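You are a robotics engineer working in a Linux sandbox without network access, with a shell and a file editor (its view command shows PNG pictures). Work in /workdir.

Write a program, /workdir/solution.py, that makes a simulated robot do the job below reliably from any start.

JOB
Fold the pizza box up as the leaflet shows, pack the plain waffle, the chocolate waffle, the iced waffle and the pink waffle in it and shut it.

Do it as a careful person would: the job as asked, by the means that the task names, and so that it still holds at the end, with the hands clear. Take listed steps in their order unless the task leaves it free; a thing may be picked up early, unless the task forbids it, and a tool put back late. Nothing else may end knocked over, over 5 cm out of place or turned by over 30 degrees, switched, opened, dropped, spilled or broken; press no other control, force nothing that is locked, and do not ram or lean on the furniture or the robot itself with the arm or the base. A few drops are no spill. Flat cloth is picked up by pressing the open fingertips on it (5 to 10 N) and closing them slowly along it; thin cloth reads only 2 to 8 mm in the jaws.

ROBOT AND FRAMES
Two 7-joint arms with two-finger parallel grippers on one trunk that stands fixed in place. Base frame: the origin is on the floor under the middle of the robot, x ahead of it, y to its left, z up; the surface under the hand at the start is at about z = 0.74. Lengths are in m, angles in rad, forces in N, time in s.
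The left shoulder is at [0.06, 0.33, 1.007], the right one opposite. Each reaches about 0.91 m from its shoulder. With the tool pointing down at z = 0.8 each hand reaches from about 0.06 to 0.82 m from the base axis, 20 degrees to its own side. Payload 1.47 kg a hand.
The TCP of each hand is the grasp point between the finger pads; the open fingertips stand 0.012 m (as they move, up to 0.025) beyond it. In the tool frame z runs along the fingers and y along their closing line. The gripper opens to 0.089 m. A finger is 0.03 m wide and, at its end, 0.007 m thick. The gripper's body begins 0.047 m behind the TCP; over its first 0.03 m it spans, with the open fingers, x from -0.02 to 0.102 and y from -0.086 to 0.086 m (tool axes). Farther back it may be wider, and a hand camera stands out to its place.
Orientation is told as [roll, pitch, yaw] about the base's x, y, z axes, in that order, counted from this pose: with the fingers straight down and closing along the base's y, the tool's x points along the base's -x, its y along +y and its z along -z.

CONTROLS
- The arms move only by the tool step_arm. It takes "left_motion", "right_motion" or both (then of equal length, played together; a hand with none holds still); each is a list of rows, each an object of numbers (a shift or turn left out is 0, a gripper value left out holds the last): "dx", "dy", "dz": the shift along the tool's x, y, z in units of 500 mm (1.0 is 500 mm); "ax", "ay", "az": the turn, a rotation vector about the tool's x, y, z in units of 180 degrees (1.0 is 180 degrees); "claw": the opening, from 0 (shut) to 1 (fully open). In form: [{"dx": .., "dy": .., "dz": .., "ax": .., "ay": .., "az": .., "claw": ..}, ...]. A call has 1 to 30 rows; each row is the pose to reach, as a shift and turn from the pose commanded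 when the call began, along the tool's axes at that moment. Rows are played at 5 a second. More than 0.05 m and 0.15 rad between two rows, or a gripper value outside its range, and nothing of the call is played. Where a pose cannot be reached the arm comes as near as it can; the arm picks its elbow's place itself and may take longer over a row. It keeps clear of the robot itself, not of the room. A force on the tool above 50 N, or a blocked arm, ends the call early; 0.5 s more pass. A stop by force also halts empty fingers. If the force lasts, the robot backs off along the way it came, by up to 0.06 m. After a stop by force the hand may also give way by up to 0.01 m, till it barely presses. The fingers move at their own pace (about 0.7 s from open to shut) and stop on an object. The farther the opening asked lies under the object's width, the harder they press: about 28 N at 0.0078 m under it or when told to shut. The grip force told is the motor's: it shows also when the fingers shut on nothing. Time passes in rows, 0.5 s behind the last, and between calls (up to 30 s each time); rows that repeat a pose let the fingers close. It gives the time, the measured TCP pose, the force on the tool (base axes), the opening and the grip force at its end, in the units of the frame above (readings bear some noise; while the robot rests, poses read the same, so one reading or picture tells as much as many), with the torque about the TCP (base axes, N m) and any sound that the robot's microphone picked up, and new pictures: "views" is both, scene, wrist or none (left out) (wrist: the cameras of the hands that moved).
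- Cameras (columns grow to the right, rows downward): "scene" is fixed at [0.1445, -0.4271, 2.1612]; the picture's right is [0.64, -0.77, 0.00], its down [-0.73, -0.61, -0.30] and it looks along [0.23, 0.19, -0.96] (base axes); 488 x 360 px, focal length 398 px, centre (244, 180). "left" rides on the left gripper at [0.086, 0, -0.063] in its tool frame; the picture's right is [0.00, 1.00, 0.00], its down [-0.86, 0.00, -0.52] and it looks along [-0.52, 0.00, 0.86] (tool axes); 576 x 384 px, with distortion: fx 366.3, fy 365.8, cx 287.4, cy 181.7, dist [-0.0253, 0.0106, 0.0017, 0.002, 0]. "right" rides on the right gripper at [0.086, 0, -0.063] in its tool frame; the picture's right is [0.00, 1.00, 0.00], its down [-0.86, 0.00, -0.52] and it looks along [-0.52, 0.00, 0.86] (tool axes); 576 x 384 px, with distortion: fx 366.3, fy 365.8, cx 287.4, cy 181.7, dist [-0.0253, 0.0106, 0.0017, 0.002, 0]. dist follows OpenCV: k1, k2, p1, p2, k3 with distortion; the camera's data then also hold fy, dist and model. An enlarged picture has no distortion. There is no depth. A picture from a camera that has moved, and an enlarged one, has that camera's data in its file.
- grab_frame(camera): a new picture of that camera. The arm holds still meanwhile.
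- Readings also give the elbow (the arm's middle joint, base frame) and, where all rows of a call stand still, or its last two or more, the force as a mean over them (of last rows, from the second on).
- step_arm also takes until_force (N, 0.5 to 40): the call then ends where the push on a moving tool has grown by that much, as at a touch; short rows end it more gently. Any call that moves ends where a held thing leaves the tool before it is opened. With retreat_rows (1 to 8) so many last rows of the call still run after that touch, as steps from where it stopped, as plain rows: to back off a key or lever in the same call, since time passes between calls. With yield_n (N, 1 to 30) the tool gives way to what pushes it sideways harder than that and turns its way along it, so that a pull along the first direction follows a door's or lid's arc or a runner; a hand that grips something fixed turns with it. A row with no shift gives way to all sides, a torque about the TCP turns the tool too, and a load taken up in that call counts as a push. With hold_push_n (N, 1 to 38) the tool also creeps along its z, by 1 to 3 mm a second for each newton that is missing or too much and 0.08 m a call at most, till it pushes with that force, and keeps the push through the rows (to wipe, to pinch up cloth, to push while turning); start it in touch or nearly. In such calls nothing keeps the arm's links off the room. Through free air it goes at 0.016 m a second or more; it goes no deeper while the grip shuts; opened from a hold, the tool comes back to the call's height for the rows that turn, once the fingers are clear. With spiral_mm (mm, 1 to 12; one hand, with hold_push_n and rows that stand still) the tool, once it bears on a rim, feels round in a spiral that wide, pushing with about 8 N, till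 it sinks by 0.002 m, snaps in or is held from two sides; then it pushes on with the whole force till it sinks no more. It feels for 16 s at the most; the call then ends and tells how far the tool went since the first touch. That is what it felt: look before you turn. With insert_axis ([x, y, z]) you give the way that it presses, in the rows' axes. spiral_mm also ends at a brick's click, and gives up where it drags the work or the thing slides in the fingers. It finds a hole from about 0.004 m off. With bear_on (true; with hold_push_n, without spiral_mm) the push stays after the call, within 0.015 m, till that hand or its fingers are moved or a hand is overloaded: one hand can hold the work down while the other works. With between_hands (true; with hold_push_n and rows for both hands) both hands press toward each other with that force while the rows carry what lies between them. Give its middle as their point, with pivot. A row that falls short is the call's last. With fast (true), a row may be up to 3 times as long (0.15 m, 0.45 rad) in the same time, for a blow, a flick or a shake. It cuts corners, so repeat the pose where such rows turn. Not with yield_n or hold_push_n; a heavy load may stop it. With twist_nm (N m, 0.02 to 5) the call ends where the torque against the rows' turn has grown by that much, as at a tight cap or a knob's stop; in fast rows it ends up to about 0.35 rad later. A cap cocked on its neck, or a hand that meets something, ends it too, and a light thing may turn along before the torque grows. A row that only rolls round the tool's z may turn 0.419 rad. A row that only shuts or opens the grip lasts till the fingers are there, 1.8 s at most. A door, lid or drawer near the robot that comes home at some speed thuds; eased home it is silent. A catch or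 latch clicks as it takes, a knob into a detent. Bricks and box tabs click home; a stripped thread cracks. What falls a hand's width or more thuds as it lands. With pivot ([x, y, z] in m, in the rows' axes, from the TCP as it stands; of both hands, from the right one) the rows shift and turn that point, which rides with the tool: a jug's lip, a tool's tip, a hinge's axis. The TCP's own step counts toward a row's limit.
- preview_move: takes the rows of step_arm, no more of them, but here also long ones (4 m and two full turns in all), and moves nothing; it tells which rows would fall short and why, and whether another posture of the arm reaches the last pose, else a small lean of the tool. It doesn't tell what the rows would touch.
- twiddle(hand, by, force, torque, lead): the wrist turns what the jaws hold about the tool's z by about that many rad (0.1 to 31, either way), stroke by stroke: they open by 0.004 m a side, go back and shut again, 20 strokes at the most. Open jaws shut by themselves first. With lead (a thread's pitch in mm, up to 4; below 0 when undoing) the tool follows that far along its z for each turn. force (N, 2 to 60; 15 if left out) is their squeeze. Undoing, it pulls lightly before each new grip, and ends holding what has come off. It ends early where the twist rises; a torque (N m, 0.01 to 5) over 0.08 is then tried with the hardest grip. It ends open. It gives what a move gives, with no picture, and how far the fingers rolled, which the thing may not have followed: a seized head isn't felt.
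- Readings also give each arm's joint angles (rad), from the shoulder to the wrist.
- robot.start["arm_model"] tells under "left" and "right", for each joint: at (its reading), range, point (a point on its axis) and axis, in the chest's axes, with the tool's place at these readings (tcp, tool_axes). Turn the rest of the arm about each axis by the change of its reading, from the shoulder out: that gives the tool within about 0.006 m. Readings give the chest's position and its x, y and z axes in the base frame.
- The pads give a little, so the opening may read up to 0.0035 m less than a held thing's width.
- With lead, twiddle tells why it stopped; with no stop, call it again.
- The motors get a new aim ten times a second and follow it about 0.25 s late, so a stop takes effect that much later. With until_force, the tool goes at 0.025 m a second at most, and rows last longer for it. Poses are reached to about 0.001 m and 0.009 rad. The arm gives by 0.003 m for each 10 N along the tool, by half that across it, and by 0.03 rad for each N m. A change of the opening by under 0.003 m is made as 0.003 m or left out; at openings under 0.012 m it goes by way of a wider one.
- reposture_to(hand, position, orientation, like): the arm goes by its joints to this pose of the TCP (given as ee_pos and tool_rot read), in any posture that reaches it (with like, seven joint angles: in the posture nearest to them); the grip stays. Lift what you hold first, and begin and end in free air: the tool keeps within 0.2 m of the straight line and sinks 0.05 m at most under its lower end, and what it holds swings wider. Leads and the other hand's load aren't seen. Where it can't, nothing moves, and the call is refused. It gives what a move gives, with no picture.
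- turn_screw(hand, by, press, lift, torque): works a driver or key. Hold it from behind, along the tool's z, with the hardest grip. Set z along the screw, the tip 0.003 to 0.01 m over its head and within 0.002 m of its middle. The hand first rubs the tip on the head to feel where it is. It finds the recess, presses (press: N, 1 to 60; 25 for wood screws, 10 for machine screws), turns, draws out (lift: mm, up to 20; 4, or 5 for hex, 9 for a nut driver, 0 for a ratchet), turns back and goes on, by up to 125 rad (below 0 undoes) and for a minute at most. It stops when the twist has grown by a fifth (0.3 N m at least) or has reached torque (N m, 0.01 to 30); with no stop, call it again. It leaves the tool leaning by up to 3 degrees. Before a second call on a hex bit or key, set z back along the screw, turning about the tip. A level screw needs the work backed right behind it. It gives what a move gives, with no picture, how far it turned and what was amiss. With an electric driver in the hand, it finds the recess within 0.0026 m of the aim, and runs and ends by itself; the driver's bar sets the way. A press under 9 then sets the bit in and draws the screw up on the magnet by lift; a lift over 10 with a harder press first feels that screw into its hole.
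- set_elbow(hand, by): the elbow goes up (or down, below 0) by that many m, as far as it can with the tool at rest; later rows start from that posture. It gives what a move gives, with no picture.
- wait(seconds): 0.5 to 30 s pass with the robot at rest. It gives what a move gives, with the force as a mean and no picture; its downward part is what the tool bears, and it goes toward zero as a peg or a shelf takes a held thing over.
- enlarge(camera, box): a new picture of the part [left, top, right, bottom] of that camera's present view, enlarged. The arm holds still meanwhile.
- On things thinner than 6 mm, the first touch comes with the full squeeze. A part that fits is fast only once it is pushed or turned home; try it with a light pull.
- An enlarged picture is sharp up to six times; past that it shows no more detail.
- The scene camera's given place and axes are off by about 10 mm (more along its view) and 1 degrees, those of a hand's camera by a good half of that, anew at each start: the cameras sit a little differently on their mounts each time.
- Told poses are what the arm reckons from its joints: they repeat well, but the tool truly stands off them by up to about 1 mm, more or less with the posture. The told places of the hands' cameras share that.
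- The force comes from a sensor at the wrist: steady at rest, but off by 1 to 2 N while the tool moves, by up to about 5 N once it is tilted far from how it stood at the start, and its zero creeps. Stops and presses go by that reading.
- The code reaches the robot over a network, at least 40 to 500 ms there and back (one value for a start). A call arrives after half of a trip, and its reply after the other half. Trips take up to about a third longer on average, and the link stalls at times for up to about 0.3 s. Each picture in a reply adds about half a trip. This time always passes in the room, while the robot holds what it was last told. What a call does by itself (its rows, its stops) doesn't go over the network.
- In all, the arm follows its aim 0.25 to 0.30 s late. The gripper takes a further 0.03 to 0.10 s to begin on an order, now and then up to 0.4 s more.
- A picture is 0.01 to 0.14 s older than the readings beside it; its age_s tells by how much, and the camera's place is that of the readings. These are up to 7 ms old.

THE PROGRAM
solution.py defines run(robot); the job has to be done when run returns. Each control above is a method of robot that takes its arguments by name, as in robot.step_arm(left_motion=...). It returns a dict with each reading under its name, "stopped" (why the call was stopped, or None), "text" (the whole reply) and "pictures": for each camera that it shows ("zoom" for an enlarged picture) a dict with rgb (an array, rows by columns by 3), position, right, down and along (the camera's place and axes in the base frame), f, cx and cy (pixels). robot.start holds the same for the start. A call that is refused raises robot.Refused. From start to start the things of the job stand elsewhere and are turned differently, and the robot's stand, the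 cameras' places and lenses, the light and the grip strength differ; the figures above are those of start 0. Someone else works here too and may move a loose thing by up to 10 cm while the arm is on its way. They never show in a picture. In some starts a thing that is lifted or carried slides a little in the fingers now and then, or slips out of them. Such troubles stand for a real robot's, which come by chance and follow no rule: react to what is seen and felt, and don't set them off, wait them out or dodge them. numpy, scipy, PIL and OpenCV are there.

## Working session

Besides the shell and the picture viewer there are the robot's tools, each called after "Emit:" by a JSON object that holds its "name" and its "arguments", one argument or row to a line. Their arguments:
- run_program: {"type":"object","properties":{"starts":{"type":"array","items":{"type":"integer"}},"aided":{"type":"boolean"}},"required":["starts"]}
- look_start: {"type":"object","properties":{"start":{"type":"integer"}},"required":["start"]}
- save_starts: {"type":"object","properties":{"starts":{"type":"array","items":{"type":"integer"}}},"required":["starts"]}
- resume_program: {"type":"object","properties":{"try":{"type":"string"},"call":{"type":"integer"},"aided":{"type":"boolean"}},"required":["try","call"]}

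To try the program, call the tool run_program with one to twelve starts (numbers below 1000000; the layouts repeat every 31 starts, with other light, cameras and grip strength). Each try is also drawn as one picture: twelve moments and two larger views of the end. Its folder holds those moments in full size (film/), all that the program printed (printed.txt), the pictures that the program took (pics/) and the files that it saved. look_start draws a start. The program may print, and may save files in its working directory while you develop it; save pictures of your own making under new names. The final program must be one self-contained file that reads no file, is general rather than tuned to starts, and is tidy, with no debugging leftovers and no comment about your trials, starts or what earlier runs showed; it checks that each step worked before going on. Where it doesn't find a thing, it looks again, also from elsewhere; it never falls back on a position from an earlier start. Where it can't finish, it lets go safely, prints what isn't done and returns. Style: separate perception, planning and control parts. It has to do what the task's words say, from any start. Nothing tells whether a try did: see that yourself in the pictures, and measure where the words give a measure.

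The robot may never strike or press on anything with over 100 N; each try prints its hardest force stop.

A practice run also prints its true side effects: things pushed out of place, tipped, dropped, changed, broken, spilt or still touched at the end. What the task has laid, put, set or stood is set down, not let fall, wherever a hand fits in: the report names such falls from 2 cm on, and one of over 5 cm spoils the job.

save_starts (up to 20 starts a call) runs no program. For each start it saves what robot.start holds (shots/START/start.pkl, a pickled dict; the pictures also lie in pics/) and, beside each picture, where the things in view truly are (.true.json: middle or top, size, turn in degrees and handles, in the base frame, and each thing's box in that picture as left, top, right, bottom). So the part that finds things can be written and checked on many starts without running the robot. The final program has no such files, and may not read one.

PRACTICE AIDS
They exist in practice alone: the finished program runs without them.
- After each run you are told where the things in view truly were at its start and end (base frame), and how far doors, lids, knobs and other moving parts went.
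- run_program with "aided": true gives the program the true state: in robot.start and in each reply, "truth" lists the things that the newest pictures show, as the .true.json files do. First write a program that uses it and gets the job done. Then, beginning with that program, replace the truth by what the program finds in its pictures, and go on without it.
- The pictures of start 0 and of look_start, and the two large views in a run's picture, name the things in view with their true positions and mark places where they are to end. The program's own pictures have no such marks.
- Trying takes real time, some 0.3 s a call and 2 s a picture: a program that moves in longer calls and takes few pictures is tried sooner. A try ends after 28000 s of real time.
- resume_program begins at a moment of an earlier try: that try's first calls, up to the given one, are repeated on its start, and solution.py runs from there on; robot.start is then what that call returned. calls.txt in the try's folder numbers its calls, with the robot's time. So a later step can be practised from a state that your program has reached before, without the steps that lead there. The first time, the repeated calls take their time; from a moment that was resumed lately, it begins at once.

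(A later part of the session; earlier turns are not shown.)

```bash
cd /workdir && ls -la . src tmp | head -120 && wc -l src/*.py
```

```text
.:
total 148
drwxr-xr-x  10 agent agent  4096 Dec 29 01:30 .
drwxr-xr-x  22 root  root   4096 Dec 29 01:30 ..
drwxr-xr-x   2 agent agent  4096 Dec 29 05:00 __pycache__
-rwxr-xr-x   1 agent agent   201 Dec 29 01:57 b.sh
drwxr-xr-x   2 agent agent  4096 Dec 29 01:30 dev
-rwxr-xr-x   1 agent agent   142 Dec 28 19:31 last.sh
-rwxr-xr-x   1 agent agent    83 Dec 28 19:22 mk.sh
drwxr-xr-x   2 agent agent  4096 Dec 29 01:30 pics
drwxr-xr-x 102 agent agent  4096 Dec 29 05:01 runs
drwxr-xr-x  33 agent agent  4096 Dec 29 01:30 shots
-rw-r--r--   1 agent agent 94599 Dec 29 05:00 solution.py
drwxr-xr-x   2 agent agent  4096 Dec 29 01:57 src
drwxr-xr-x   3 agent agent  4096 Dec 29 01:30 start0
drwxr-xr-x   4 agent agent  4096 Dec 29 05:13 tmp

src:
total 120
drwxr-xr-x  2 agent agent  4096 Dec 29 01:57 .
drwxr-xr-x 10 agent agent  4096 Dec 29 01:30 ..
-rw-r--r--  1 agent agent  4747 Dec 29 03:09 a_geometry.py
-rw-r--r--  1 agent agent  4379 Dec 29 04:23 b_model.py
-rw-r--r--  1 agent agent 19831 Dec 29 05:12 c_perception.py
-rw-r--r--  1 agent agent 31157 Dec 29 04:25 d_planning.py
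-rw-r--r--  1 agent agent 10404 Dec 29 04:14 e_control.py
-rw-r--r--  1 agent agent 17687 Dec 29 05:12 f_job.py
-rw-r--r--  1 agent agent  1889 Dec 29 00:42 t_survey.py
-rw-r--r--  1 agent agent  7099 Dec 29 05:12 x_debug.py

tmp:
total 48396
drwxr-xr-x  4 agent agent     4096 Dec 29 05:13 .
drwxr-xr-x 10 agent agent     4096 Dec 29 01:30 ..
-rw-r--r--  1 agent agent  1178656 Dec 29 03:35 a.png
-rw-r--r--  1 agent agent  2337615 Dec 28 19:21 b.png
-rw-r--r--  1 agent agent      616 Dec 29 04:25 bias.py
-rw-r--r--  1 agent agent     1367 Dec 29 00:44 col.py
-rw-r--r--  1 agent agent     1035 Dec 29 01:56 col2.py
-rw-r--r--  1 agent agent     2502 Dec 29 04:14 e1.py
-rw-r--r--  1 agent agent     6971 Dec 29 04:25 e2.py
-rw-r--r--  1 agent agent      411 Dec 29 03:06 ed.py
-rw-r--r--  1 agent agent      669 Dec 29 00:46 f1.py
-rw-r--r--  1 agent agent     1663 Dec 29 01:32 f2.py
-rw-r--r--  1 agent agent     1331 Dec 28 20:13 fitc.py
-rw-r--r--  1 agent agent     1115 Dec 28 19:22 geo.py
-rw-r--r--  1 agent agent     1040 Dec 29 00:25 hand.py
-rw-r--r--  1 agent agent      773 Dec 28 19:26 k1.py
-rw-r--r--  1 agent agent     1137 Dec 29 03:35 k2.py
-rw-r--r--  1 agent agent      637 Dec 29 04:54 k3.py
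-rw-r--r--  1 agent agent     1732 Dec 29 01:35 lay.py
-rw-r--r--  1 agent agent 32917141 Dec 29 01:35 layouts.pkl
-rw-r--r--  1 agent agent      819 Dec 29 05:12 lib.py
-rw-r--r--  1 agent agent      488 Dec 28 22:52 line.py
-rw-r--r--  1 agent agent  3839443 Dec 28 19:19 m0.png
-rw-r--r--  1 agent agent  3762599 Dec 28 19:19 m1.png
-rw-r--r--  1 agent agent  2094278 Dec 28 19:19 m2.png
-rw-r--r--  1 agent agent      948 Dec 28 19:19 mont.py
-rw-r--r--  1 agent agent   896205 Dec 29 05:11 o.png
-rw-r--r--  1 agent agent     1702 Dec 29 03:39 o1.txt
-rw-r--r--  1 agent agent      875 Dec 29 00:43 o2.py
-rw-r--r--  1 agent agent     1515 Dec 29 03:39 o2.txt
-rw-r--r--  1 agent agent     1100 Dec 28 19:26 ortho.py
-rw-r--r--  1 agent agent     1778 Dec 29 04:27 p_a.txt
-rw-r--r--  1 agent agent     1548 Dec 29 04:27 p_b.txt
-rw-r--r--  1 agent agent     3504 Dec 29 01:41 plan1.py
-rw-r--r--  1 agent agent     1838 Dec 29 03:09 plan2.py
-rw-r--r--  1 agent agent     1165 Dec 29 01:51 r1.py
-rw-r--r--  1 agent agent     1032 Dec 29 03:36 r2.py
-rw-r--r--  1 agent agent     1003 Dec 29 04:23 res.py
-rw-r--r--  1 agent agent     1467 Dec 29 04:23 res2.py
drwxr-xr-x  2 agent agent     4096 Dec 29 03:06 src_0305
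drwxr-xr-x  2 agent agent     4096 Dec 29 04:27 src_0430
-rw-r--r--  1 agent agent     1058 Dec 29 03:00 t1.py
-rw-r--r--  1 agent agent     1752 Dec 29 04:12 t_block.py
-rw-r--r--  1 agent agent     1083 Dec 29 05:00 t_data.py
-rw-r--r--  1 agent agent     1963 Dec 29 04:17 t_pad.py
-rw-r--r--  1 agent agent      608 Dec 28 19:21 tile.py
-rw-r--r--  1 agent agent  2252547 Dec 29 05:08 tints.pkl
-rw-r--r--  1 agent agent      309 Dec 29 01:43 v1.py
-rw-r--r--  1 agent agent     1052 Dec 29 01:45 w1.py
-rw-r--r--  1 agent agent      676 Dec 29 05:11 w10.py
-rw-r--r--  1 agent agent      862 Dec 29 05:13 w11.py
-rw-r--r--  1 agent agent      786 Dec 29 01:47 w2.py
-rw-r--r--  1 agent agent     1369 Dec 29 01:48 w3.py
-rw-r--r--  1 agent agent     1199 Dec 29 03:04 w4.py
-rw-r--r--  1 agent agent     1190 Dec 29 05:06 w5.py
-rw-r--r--  1 agent agent     1093 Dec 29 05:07 w6.py
-rw-r--r--  1 agent agent     1497 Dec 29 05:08 w7.py
-rw-r--r--  1 agent agent      787 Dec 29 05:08 w8.py
-rw-r--r--  1 agent agent    48590 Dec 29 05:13 w9.pkl
-rw-r--r--  1 agent agent     1502 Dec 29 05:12 w9.py
-rw-r--r--  1 agent agent     1612 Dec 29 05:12 wdata.py
  153 src/a_geometry.py
   99 src/b_model.py
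  378 src/c_perception.py
  562 src/d_planning.py
  201 src/e_control.py
  351 src/f_job.py
   29 src/t_survey.py
   98 src/x_debug.py
 1871 total
```

```bash
cd /workdir && cat src/a_geometry.py src/b_model.py
```

```text
"""Folds the pizza box as its leaflet shows, packs the four waffles in it and shuts it.

Lengths are in mm and angles in degrees, except where the robot itself is addressed.
The box's frame lies on the table under the middle of its base: v points to the front wall,
u across it (away from the robot). The parts: geometry, perception, planning, control, job.
"""
import itertools
import re
from contextlib import suppress
from dataclasses import dataclass, field, replace

import cv2
import numpy as np
from scipy import ndimage
from scipy.spatial.transform import Rotation

# ======================================================================== geometry

U, V, UP = np.eye(3)
ZERO = np.zeros(3)
TABLE_Z = 740.0
HANDS = ("left", "right")
OTHER = {"left": "right", "right": "left"}
SIDE = {"left": 1, "right": -1}
FULL_GAP = 88.8
FINGERS_DOWN = np.diag([-1.0, 1.0, -1.0])


class Trouble(Exception):
    """A step did not go as it should."""


def vec(*values):
    return np.array(values, float)


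def unit(vector):
    return np.asarray(vector, float) / np.linalg.norm(vector)


def heading(angle):
    """The plane unit vector at that angle."""
    return vec(np.cos(np.radians(angle)), np.sin(np.radians(angle)))


def angle_of(vector):
    return np.degrees(np.arctan2(vector[1], vector[0]))


def wrap(angle, period=360.0):
    return (angle + period / 2) % period - period / 2


def turn_by(rotation_vector):
    return Rotation.from_rotvec(rotation_vector, degrees=True).as_matrix()


def turn_of(matrix):
    return Rotation.from_matrix(matrix).as_rotvec(degrees=True)


def tool_axes(along, camera_side):
    """Axes of a tool whose fingers point `along` and whose camera stands out to `camera_side`."""
    z = unit(along)
    x = unit(camera_side - z * (camera_side @ z))
    return np.column_stack([x, np.cross(z, x), z])


def leaning(lean, toward, camera_side):
    """Axes of a downward tool whose body leans by `lean` to the level direction `toward`."""
    return tool_axes(-UP - np.tan(np.radians(lean)) * toward, camera_side)


def fingertip(gap):
    """How far the fingertips stand beyond the tool's centre point at that opening."""
    return np.sqrt(55.0 ** 2 - (gap / 2 - 9.0) ** 2) - 29.3


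@dataclass(frozen=True)
class Way:
    """A hand's aim: the tool's point `tip` (tool axes) is at `point` and bears `force` (N) there."""
    point: np.ndarray
    axes: np.ndarray
    tip: np.ndarray = field(default_factory=ZERO.copy)
    gap: float = 0.0
    force: np.ndarray = field(default_factory=ZERO.copy)

    @property
    def tcp(self):
        return self.point - self.axes @ self.tip

    def but(self, **changes):
        return replace(self, **changes)

    def shifted(self, shift):
        return self.but(point=self.point + shift)

    def lifted(self, height):
        return self.but(point=self.point + UP * height, force=ZERO)

    def about(self, tip):
        return self.but(point=self.point + self.axes @ (tip - self.tip), tip=tip)

    def toward(self, goal, share):
        here = self.about(goal.tip)
        return Way(here.point + (goal.point - here.point) * share,
                   here.axes @ turn_by(turn_of(here.axes.T @ goal.axes) * share), goal.tip,
                   here.gap + (goal.gap - here.gap) * share, here.force + (goal.force - here.force) * share)


@dataclass(frozen=True)
class Frame:
    """A place and a turn on the table."""
    x: float
    y: float
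    turn: float

    @property
    def origin(self):
        return vec(self.x, self.y, TABLE_Z)

    @property
    def axes(self):
        cos, sin = heading(self.turn)
        return np.array([[cos, -sin, 0], [sin, cos, 0], [0, 0, 1]])

    def outer(self, points):
        return points @ self.axes.T + self.origin

    def inner(self, points):
        return (points - self.origin) @ self.axes

    def carry(self, way):
        """The same way, told in the robot's frame."""
        return way.but(point=self.outer(way.point), axes=self.axes @ way.axes, force=self.axes @ way.force)

    def place(self, inner):
        """A frame that is given within this one, told in the robot's frame."""
        return Frame(*self.outer(vec(inner.x, inner.y, 0))[:2], self.turn + inner.turn)

    def within(self, outer):
        """This frame, told within another."""
        return Frame(*outer.inner(self.origin)[:2], self.turn - outer.turn)

    def toward(self, goal, share):
        return Frame(self.x + (goal.x - self.x) * share, self.y + (goal.y - self.y) * share,
                     self.turn + wrap(goal.turn - self.turn) * share)

    def apart(self, other):
        """The distance and the angle between two frames."""
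        return np.hypot(self.x - other.x, self.y - other.y), abs(wrap(self.turn - other.turn))


# The blank, as it lies flat: creases and cut edges.
CARD = 3.0
HALF_WIDTH, HALF_LENGTH, WALL = 101.5, 106.6, 48.2
EAR_CREASE = 103.0
WALL_TOP, INNER_WALL = 6.7, 46.3
LID_HALF_WIDTH, LID_LENGTH, WING = 97.2, 202.8, 39.7
INNER_CREASE = HALF_LENGTH + WALL + WALL_TOP
LID_CREASE = -HALF_LENGTH - WALL
FLAP_CREASE = LID_CREASE - LID_LENGTH

# A waffle's frame has u across it and v along it, toward the end that bears no topping.
WAFFLES = ("plain", "chocolate", "iced", "pink")
WAFFLE_WIDTH, WAFFLE_LENGTH, WAFFLE_HEIGHT = 52.0, 78.0, 19.0
BOARD_WIDTH, BOARD_LENGTH, BOARD_HEIGHT = 185.0, 270.0, 8.0


@dataclass(frozen=True)
class Panel:
    """A piece of the blank: what it hangs on, a point of that crease, the way out from it, its outline."""
    parent: str
    crease: tuple
    outward: np.ndarray
    outline: list


def _panels():
    def mirrored(half):
        return half + [(-u, v) for u, v in reversed(half)]

    def strip(half_width, start, end):
        return mirrored([(half_width, start), (half_width, end)])

    inner_end = INNER_CREASE + INNER_WALL
    panels = {
        "base": Panel("", (0, 0), V, strip(HALF_WIDTH, -HALF_LENGTH, HALF_LENGTH)),
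        "front wall": Panel("base", (0, HALF_LENGTH), V, strip(HALF_WIDTH, HALF_LENGTH, HALF_LENGTH + WALL)),
        "wall top": Panel("front wall", (0, HALF_LENGTH + WALL), V, strip(99, HALF_LENGTH + WALL, INNER_CREASE)),
        "inner wall": Panel("wall top", (0, INNER_CREASE), V, mirrored(
            [(99, INNER_CREASE), (96, inner_end), (73, inner_end), (70, inner_end + 3), (41, inner_end + 3), (38, inner_end)])),
        "back wall": Panel("base", (0, -HALF_LENGTH), -V, strip(HALF_WIDTH, LID_CREASE, -HALF_LENGTH)),
        "lid": Panel("back wall", (0, LID_CREASE), -V, strip(LID_HALF_WIDTH, FLAP_CREASE, LID_CREASE)),
        "flap": Panel("lid", (0, FLAP_CREASE), -V, mirrored([(92, FLAP_CREASE), (80, FLAP_CREASE - 39)])),
    }
    rim = HALF_WIDTH + WALL
    for name, s in (("far", 1), ("near", -1)):
        def sided(outline):
            return [(s * u, v) for u, v in outline]

        panels[name + " side"] = Panel("base", (s * HALF_WIDTH, 0), s * U, sided(
            [(HALF_WIDTH, -EAR_CREASE), (rim, -EAR_CREASE), (rim, EAR_CREASE), (HALF_WIDTH, EAR_CREASE)]))
        for end, t, tip in ((" front ear", 1, 163.6), (" back ear", -1, 159.0)):
            panels[name + end] = Panel(name + " side", (0, t * EAR_CREASE), t * V, sided(
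                [(103, t * EAR_CREASE), (148, t * EAR_CREASE), (148, t * (tip - 20)), (138, t * tip), (103, t * tip)]))
        panels[name + " wing"] = Panel("lid", (s * LID_HALF_WIDTH, 0), s * U, sided(
            [(LID_HALF_WIDTH, -160), (109, -164.5), (119.5, -175.5), (LID_HALF_WIDTH + WING, -205.5),
             (LID_HALF_WIDTH + WING, -335), (LID_HALF_WIDTH, -350.8)]))
    return panels


PANELS = _panels()


def placements(folds):
    """Each panel's turn and shift from its flat place, for the given crease angles."""
    placed = {"": (np.eye(3), ZERO)}
    for name, panel in PANELS.items():
        turn, shift = placed[panel.parent]
        if folds.get(name):
            pivot = vec(*panel.crease, CARD / 2)
            own = turn_by(np.cross(panel.outward, UP) * folds[name])
            turn, shift = turn @ own, turn @ (pivot - own @ pivot) + shift
        placed[name] = turn, shift
    return placed


def at_height(outline, height):
    return np.column_stack([np.asarray(outline, float), np.full(len(outline), float(height))])


def rectangle(width, length, middle=0.0):
    return at_height([(a * width / 2, middle + b * length / 2) for a, b in ((1, 1), (-1, 1), (-1, -1), (1, -1))], 0)


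def faces(folds):
    """Both faces of every panel, as polygons in the box's frame."""
    placed = placements(folds)
    return [at_height(panel.outline, z) @ placed[name][0].T + placed[name][1] for name, panel in PANELS.items() for z in (0, CARD)]


def along_outline(outline, spacing):
    """Points along a polygon, clear of its corners, and the direction at each."""
    points, directions = [], []
    for start, end in zip(np.array(outline, float), np.roll(outline, -1, axis=0)):
        count = int(np.linalg.norm(end - start) // spacing)
        points += [start + (end - start) * (k + 0.5) / count for k in range(count)]
        directions += [unit(end - start)] * count
    return np.array(points), np.array(directions)
```

```bash
cd /workdir && cat src/c_perception.py
```

```text
# ====================================================================== perception

@dataclass
class Calibration:
    """What is known of a camera: its mounting error (a shift and a turn in its own axes), and how it shows the wood."""
    mount: np.ndarray = field(default_factory=lambda: np.zeros(6))
    wood_colour: np.ndarray = field(default_factory=lambda: vec(164, 84, 62))


class View:
    """A picture and its camera."""
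    # Against the table's wood, as logarithms: green over red, blue over green, brightness.
    TINTS = {"wood": (0, 0, 0), "plain": (0.25, -0.58, 0.05), "chocolate": (0.2, 0.02, -0.84), "iced": (0.57, 0.14, 0.7),
             "pink": (0.15, 0.27, 0.4), "board": (0.52, 0.14, -0.23), "card": (0.4, -0.22, 0.41), "finger": (0.55, 0.2, -1.2)}

    def __init__(self, camera, picture, calibration):
        self.camera, self.calibration = camera, calibration
        self.rgb = np.asarray(picture["rgb"], np.float32)
        self.told_place = np.array(picture["position"]) * 1000
        self.told_axes = Rotation.from_matrix(np.column_stack([picture[key] for key in ("right", "down", "along")])).as_matrix()
        self.focal = vec(picture["f"], picture.get("fy", picture["f"]))
        self.centre = vec(picture["cx"], picture["cy"]) - 0.5
        self.lens = picture.get("dist", np.zeros(5))
        red, green, blue = np.moveaxis(cv2.GaussianBlur(self.rgb, (0, 0), 0.8) + 1, 2, 0)
        self.wood = (green < 0.62 * red) & (green > 0.25 * red) & (blue > 0.55 * green) & (blue < green) & (red > 40)
        self.card = (green > 0.63 * red) & (green < 0.93 * red) & (blue > 0.42 * green) & (blue < 0.76 * green) & (red > 55)
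        self.dark = np.maximum(red, green) < 55
        if self.wood.mean() > 0.15:
            calibration.wood_colour = np.median(self.rgb[self.wood], axis=0)
        self.wood_colour = calibration.wood_colour

    def project(self, points, mount=None):
        """The pixels of points in the robot's frame; far outside the picture for those out of sight."""
        mount = self.calibration.mount if mount is None else mount
        seen = ((points - self.told_place) @ self.told_axes - mount[:3]) @ turn_by(mount[3:])
        depth = np.maximum(seen[..., 2], 1.0)
        x, y = np.clip(seen[..., 0] / depth, -3, 3), np.clip(seen[..., 1] / depth, -3, 3)
        k1, k2, p1, p2, k3 = self.lens
        square = np.minimum(x * x + y * y, 1.5)
        radial = 1 + square * (k1 + square * (k2 + square * k3))
        bent = np.stack([x * radial + 2 * p1 * x * y + p2 * (square + 2 * x * x),
                         y * radial + 2 * p2 * x * y + p1 * (square + 2 * y * y)], axis=-1)
        return bent * self.focal + self.centre

    def inside(self, pixels, margin=0):
        size = vec(*self.rgb.shape[1::-1])
        return np.all((pixels >= margin) & (pixels <= size - 1 - margin), axis=-1)

    @staticmethod
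    def sample(image, pixels):
        """The image's values at an array of pixels (rows, columns, 2); zero outside."""
        return cv2.remap(image.astype(np.float32), pixels.astype(np.float32), None, cv2.INTER_LINEAR)

    def silhouette(self, polygons):
        mask = np.zeros(self.rgb.shape[:2], np.uint8)
        for polygon in polygons:
            cv2.fillPoly(mask, [np.round(self.project(polygon) * 16).astype(np.int32)], 1, shift=4)
        return mask

    def cardness(self):
        """A mix of the colours that is zero on the wood and on grey, and grows with the share of card."""
        weights = np.cross(self.wood_colour, np.ones(3))
        return self.rgb @ (weights / weights[1]).astype(np.float32)

    def tints(self, grid, height):
        """For each known tint, the cells of a level plane that show it."""
        pixels = self.project(grid.points(height))
        colours = cv2.GaussianBlur(self.sample(cv2.GaussianBlur(self.rgb, (0, 0), 1), pixels), (0, 0), 3 / grid.cell)
        red, green, blue = np.moveaxis(np.log((colours + 8) / (self.wood_colour + 8)), 2, 0)
        tint = np.dstack([green - red, blue - green, (red + green + blue) / 3])
        nearest = np.argmin([np.linalg.norm((tint - known) * (1, 1, 0.35), axis=2) for known in self.TINTS.values()], axis=0)
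        return {name: (nearest == i) & self.inside(pixels) for i, name in enumerate(self.TINTS)}

    def relief(self, grid, height):
        """The fine light and shade on a level plane, scaled to its own contrast."""
        def blurred(image, width):
            return cv2.GaussianBlur(image, (0, 0), width / grid.cell)

        level = np.log(self.sample(self.rgb.mean(axis=2), self.project(grid.points(height))) + 8)
        detail = blurred(level, 1) - blurred(level, 5)
        return detail / np.sqrt(blurred(detail ** 2, 5) + 0.03 ** 2)


@dataclass(frozen=True)
class Grid:
    """Square cells on a level plane: rows along x, columns along y."""
    x: float
    y: float
    rows: int
    columns: int
    cell: float

    @classmethod
    def around(cls, point, reach, cell):
        count = int(2 * reach / cell) + 1
        return cls(point[0] - reach, point[1] - reach, count, count, cell)

    def points(self, height=0.0):
        rows, columns = np.mgrid[:self.rows, :self.columns]
        return np.dstack([self.x + rows * self.cell, self.y + columns * self.cell, np.full(rows.shape, TABLE_Z + height)])

    def index(self, points):
        return (points[..., :2] - (self.x, self.y)) / self.cell

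    def lookup(self, image, points):
        rows, columns = np.moveaxis(np.round(self.index(points)).astype(int), -1, 0)
        return image[np.clip(rows, 0, self.rows - 1), np.clip(columns, 0, self.columns - 1)]

    def mask(self, polygons):
        mask = np.zeros((self.rows, self.columns), np.uint8)
        for polygon in polygons:
            cv2.fillPoly(mask, [np.round(self.index(polygon)[:, ::-1] * 16).astype(np.int32)], 1, shift=4)
        return mask


TABLE_GRID = Grid(100.0, -950.0, 276, 426, 4.0)


def best_match(grid, layers, pattern, reach, turns, within=np.inf):
    """The frame in which the stamps `pattern(grid, frame)` agree best with the layers, and the share that agrees.

    With `within`, only frames that near to the grid's middle count.
    """
    stamp_grid = Grid.around(ZERO, round(reach / grid.cell) * grid.cell, grid.cell)
    cells = grid.points()
    allowed = np.linalg.norm(cells - cells.mean(axis=(0, 1)), axis=2) <= within
    best = (-np.inf, None)
    for turn in turns:
        stamps = np.array(pattern(stamp_grid, Frame(0, 0, turn)), np.float32)
        score = sum(cv2.filter2D(layer.astype(np.float32), -1, stamp, borderType=cv2.BORDER_CONSTANT) for layer, stamp in zip(layers, stamps))
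        score = np.where(allowed, score / stamps.clip(0).sum(), -np.inf)
        place = np.unravel_index(np.argmax(score), score.shape)
        if score[place] > best[0]:
            best = (score[place], Frame(*cells[place][:2], turn))
    return best[1], best[0]


def search_box(views, folds, turns):
    """Roughly where the box is, from the patch that it covers on the table."""
    evidence = np.zeros((TABLE_GRID.rows, TABLE_GRID.columns), np.float32)
    for view in views:
        pixels = view.project(TABLE_GRID.points())
        evidence += view.sample(view.card, pixels) - view.sample(view.wood, pixels)
    polygons = faces(folds)

    def pattern(grid, frame):
        mask = grid.mask([frame.outer(polygon) for polygon in polygons])
        return [1.7 * mask - 0.7 * ndimage.binary_dilation(mask, iterations=10)]

    return best_match(TABLE_GRID, [np.clip(evidence, -1, 1)], pattern, 460, turns)


class Rim:
    """Points of the box's outline in one view, and where the picture shows them."""
    SAMPLES = {name: along_outline(panel.outline, 5.0) for name, panel in PANELS.items()}

    def __init__(self, view, frame, folds, search):
        self.view = view
        placed = placements(folds)
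        mask = view.silhouette([frame.outer(polygon) for polygon in faces(folds)])
        found = [self._outer_points(name, frame, placed[name], mask, side) for name in PANELS for side in (1, -1)]
        self.names, self.flat, pixels, self.normals = (np.concatenate(part) for part in zip(*found))
        self.expected = self.names
        shift, clear = self._edges(pixels, search) if len(pixels) else (np.zeros(0), np.zeros(0, bool))
        self.targets = (pixels + self.normals * shift[:, None])[clear]
        self.names, self.flat, self.normals = self.names[clear], self.flat[clear], self.normals[clear]

    def _outer_points(self, name, frame, placement, mask, side):
        def shown(flat):
            return self.view.project(frame.outer(flat @ placement[0].T + placement[1]))

        points, directions = self.SAMPLES[name]
        under, over = at_height(points, 0), at_height(points, CARD)
        tangents = shown(at_height(points + directions, CARD)) - shown(over)
        normals = side * tangents[:, ::-1] * (1, -1) / (np.linalg.norm(tangents, axis=1, keepdims=True) + 1e-9)
        flat = np.where((((shown(over) - shown(under)) * normals).sum(axis=1) > 0)[:, None], over, under)
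        pixels = shown(flat)
        covered = self.view.sample(mask, pixels[:, None] + normals[:, None] * vec(-3, 1.8, 5)[:, None])
        keep = (covered[:, 0] > 0.9) & (covered[:, 1] < 0.4) & (covered[:, 2] < 0.1) & self.view.inside(pixels, 8)
        return np.full(keep.sum(), name, object), flat[keep], pixels[keep], normals[keep]

    def _edges(self, pixels, search):
        """How far along each normal the card ends, and whether that edge is clear to see."""
        view, gap = self.view, 6
        offsets = np.arange(-search - gap / 2, search + gap / 2 + 0.1, 0.5)
        path = pixels[:, None] + self.normals[:, None] * offsets[:, None]
        level = view.sample(view.cardness(), path)
        card = view.sample(view.card, path)
        backdrop = view.sample(~view.card & ~view.dark, path)
        inner, outer = level[:, :-2 * gap], level[:, 2 * gap:]
        clear = (card[:, :-2 * gap] > 0.5) & (backdrop[:, 2 * gap:] > 0.5) & (inner > 1.8 * outer)
        slope = level[:, gap - 2:-gap - 2] - level[:, gap + 2:2 - gap]
        best = np.argmax(slope * clear * (1 - 0.3 * np.abs(offsets[gap:-gap]) / search), axis=1)
        rows = np.arange(len(pixels))
        window = level[rows[:, None], best[:, None] + np.arange(2 * gap + 1)]
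        share = np.clip((window - window[:, -1:]) / np.maximum(window[:, :1] - window[:, -1:], 1e-3), 0, 1)
        return offsets[best] + 0.5 * (share.sum(axis=1) - 0.5), clear[rows, best]

    def misses(self, frame, placed, mount):
        points = np.empty_like(self.flat)
        for name in set(self.names):
            own = self.names == name
            points[own] = self.flat[own] @ placed[name][0].T + placed[name][1]
        return ((self.view.project(frame.outer(points), mount) - self.targets) * self.normals).sum(axis=1)


@dataclass(frozen=True)
class Sighting:
    """Where the box stands, how it is folded, and how well that fits the pictures."""
    frame: Frame
    folds: dict
    agreement: float = 0.0


def fit_box(views, frame, folds, loose=(), cameras=(), searches=(14, 7, 3, 2)):
    """Fits the box's outline to the views: its frame, the `loose` creases and the mounts of `cameras`."""
    calibrations, expected = {view.camera: view.calibration for view in views}, dict(folds)
    spread = np.r_[50, 50, 10, np.full(len(loose), 8.0), np.tile(vec(6, 6, 8, 0.7, 0.7, 0.7), len(cameras))]
    prior = np.r_[frame.x, frame.y, frame.turn, [expected.get(name, 0.0) for name in loose], np.zeros(6 * len(cameras))]
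    values = np.r_[prior[:3 + len(loose)], np.ravel([calibrations[camera].mount for camera in cameras])]

    def unpack(values):
        mounts = dict(zip(cameras, values[3 + len(loose):].reshape(-1, 6)))
        return Frame(*values[:3]), {**expected, **dict(zip(loose, values[3:]))}, mounts

    def misses(values):
        frame, folds, mounts = unpack(values)
        placed = placements(folds)
        return np.concatenate([rim.misses(frame, placed, mounts.get(rim.view.camera)) for rim in rims])

    for search in searches:
        frame, folds, _ = unpack(values)
        rims = [Rim(view, frame, folds, search) for view in views]
        for _ in range(4):
            miss = misses(values)
            slopes = np.column_stack([(misses(values + step) - miss) * 1e3 for step in np.diag(spread * 1e-3)])
            weights = 0.25 / (1 + (miss / (0.25 * search)) ** 2) ** 2
            normal = slopes.T @ (slopes * weights[:, None]) + np.eye(len(values))
            values = values - spread * np.linalg.solve(normal, slopes.T @ (weights * miss) + (values - prior) / spread)
        for camera, mount in unpack(values)[2].items():
            calibrations[camera].mount = mount
    agreement = (np.abs(misses(values)) < 1.2).sum() / max(1, sum(len(rim.expected) for rim in rims))
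    return Sighting(*unpack(values)[:2], agreement)


def likeliest(views, sightings):
    """Of several sightings, the one whose outline takes in the most card and the least else; the earlier, if in doubt."""
    weights = [np.select([view.card, view.wood, view.dark], [1.0, -1.0, 0.0], -0.5) for view in views]

    def score(seen):
        polygons = [seen.frame.outer(polygon) for polygon in faces(seen.folds)]
        return sum((view.silhouette(polygons) * weight).sum() for view, weight in zip(views, weights))

    return sightings[int(np.argmax([score(seen) - 3 * rank for rank, seen in enumerate(sightings)]))]


def rib_stamp(grid, frame):
    """The light and shade of a waffle's top."""
    u, v, _ = np.moveaxis(frame.inner(grid.points()), 2, 0)
    on_top = (np.abs(u) < WAFFLE_WIDTH / 2 - 1) & (np.abs(v) < WAFFLE_LENGTH / 2 - 1)
    return -(np.cos(2 * np.pi * u / 16.0) + np.cos(2 * np.pi * v / 14.8)) * on_top


def waffle_masks(name, grid, frame):
    """The cells of a waffle's coated part, of its bare end and of a ring around it."""
    whole, end, around = (grid.mask([frame.outer(rectangle(*size))]).astype(float) for size in (
        (WAFFLE_WIDTH, WAFFLE_LENGTH), (WAFFLE_WIDTH, 18, 30), (WAFFLE_WIDTH + 24, WAFFLE_LENGTH + 24)))
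    bare = whole * end * (name != "plain")
    return whole - bare, bare, around - whole


@dataclass(frozen=True)
class Waffle:
    """Where a waffle lies, and how high its underside is over the table."""
    frame: Frame
    floor: float


def in_sight(view, points, box):
    """Which points lie in the picture, and not behind a wall of the box."""
    def in_box(points):
        return np.abs(box.inner(points)[..., :2] + (0, 3)).max(axis=-1) < 100

    at_rim = points + (view.told_place - points) * (TABLE_Z + WALL + 2 - points[..., 2:]).clip(0) / (view.told_place[2] - points[..., 2:])
    return view.inside(view.project(points)) & (in_box(at_rim) == in_box(points))


def find_waffle(view, name, near, reach, box, floor=None):
    """The waffle, if the view shows all of it, with its colours and its ribs, within `reach` of `near`."""
    def pattern(grid, frame):
        coated, bare, ring = waffle_masks(name, grid, frame)
        return [coated, -bare - 0.6 * ring, bare, -coated - bare, rib_stamp(grid, frame)]

    grid, height = Grid.around(near, reach + 60, 2.0), WAFFLE_HEIGHT + (CARD if floor is None else floor)
    shown = in_sight(view, grid.points(height), box)
    tints = {key: cells & shown for key, cells in view.tints(grid, height - 6).items()}
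    coat = tints[name] | (tints["board"] | tints["finger"]) & (name == "chocolate")
    ground = (tints["wood"] | tints["card"] | tints["board"]) & ~coat
    frame, _ = best_match(grid, [coat, tints[name], tints["plain"], ground, view.relief(grid, height) * shown], pattern, 66,
                          range(0, 180 if name == "plain" else 360, 5))
    coated, bare, ring = (mask > 0 for mask in waffle_masks(name, grid, frame))
    if floor is None:
        on_table = tints["wood"][ring].sum() > tints["board"][ring].sum()
        floor = CARD if np.abs(box.inner(frame.origin)).max() < HALF_WIDTH else 0.0 if on_table else BOARD_HEIGHT
    close = Grid.around(frame.origin, 62, 1.0)
    frame, ribs = best_match(close, [view.relief(close, floor + WAFFLE_HEIGHT)], lambda grid, frame: [rib_stamp(grid, frame)],
                             48, frame.turn + np.arange(-6, 6.1, 1), within=7)
    share = shown[coated | bare].mean()
    coating = coat[coated].mean()
    SCORES[:] = share, coating, ribs
    return Waffle(frame, floor) if share > 0.9 and coating > 0.6 and coating * ribs > 0.7 else None


def likeness(views, waffle):
    """How alike two views show the place of the waffle's top: near 1 if nothing has changed there."""
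    grid = Grid.around(waffle.frame.origin, 56, 1.0)
    top = grid.mask([waffle.frame.outer(rectangle(WAFFLE_WIDTH - 6, WAFFLE_LENGTH))]) > 0
    return np.corrcoef([view.relief(grid, waffle.floor + WAFFLE_HEIGHT)[top] for view in views])[0, 1]


SCORES = []


class Room:
    """The table and what else stands on it, as signed distances on TABLE_GRID."""

    def __init__(self, views, box):
        grid = TABLE_GRID
        ahead = grid.points()[..., 0]
        wood, top = np.zeros((2, *ahead.shape), bool)
        for view in views:
            shown = (view.sample(view.wood, view.project(grid.points())) > 0.5) & ~view.tints(grid, 0)["board"]
            shown = ndimage.binary_opening(shown, iterations=2)
            may_be_table_front = (view.told_place[0] < ahead) & (ahead < 470)
            wood, top = wood | shown, top | shown & ~may_be_table_front
        blank = ndimage.binary_dilation(grid.mask([box.frame.outer(polygon) for polygon in faces(box.folds)]), iterations=2)
        parts, _ = ndimage.label(wood | blank)
        wood &= parts == grid.lookup(parts, box.frame.origin)
        cells = grid.points()[wood & top][:, :2].astype(np.float32)
        table = grid.mask([cv2.convexHull(cells)[:, 0]]) > 0
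        self.right_end = float(cells[:, 1].min())
        self.within_table = -self._distance(table)
        self.board, self.board_match = self.search_board(views, grid)
        self.place_board(self.board)
        tall = ndimage.binary_opening(table & ~wood & ~blank & (self.from_board > 22), iterations=4)
        self.from_stand = self._distance(np.maximum.accumulate(tall, axis=0))

    @staticmethod
    def search_board(views, grid):
        """The waffles' board: a dark grey rectangle with wood around it."""
        tints = [view.tints(grid, BOARD_HEIGHT) for view in views]
        grey, wood = (np.clip(sum(tint[name].astype(int) - tint[other] for tint in tints), 0, 1)
                      for name, other in (("board", "wood"), ("wood", "board")))

        def pattern(grid, frame):
            inner, whole, around = (grid.mask([frame.outer(rectangle(BOARD_WIDTH + more, BOARD_LENGTH + more))]).astype(float)
                                    for more in (-40, 0, 40))
            return [2 * whole - inner - around, around - 2 * whole]

        return best_match(grid, [grey, wood], pattern, 192, range(0, 180, 4))

    def place_board(self, frame):
        self.board = frame
        self.from_board = self._distance(TABLE_GRID.mask([frame.outer(rectangle(BOARD_WIDTH, BOARD_LENGTH))]) > 0)

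    def clearance(self, points):
        """How far each point stays from the board with its waffles, from the leaning stand and from the table's right end."""
        height = points[..., 2] - TABLE_Z
        return np.minimum.reduce([np.maximum(TABLE_GRID.lookup(self.from_board, points), height - 30) - 8,
                                  TABLE_GRID.lookup(self.from_stand, points) + 0.45 * height - 15, points[..., 1] - self.right_end - 15])

    @staticmethod
    def _distance(mask):
        if not mask.any():
            return np.full(mask.shape, 1000.0)
        return (ndimage.distance_transform_edt(~mask) - ndimage.distance_transform_edt(mask)) * TABLE_GRID.cell
```

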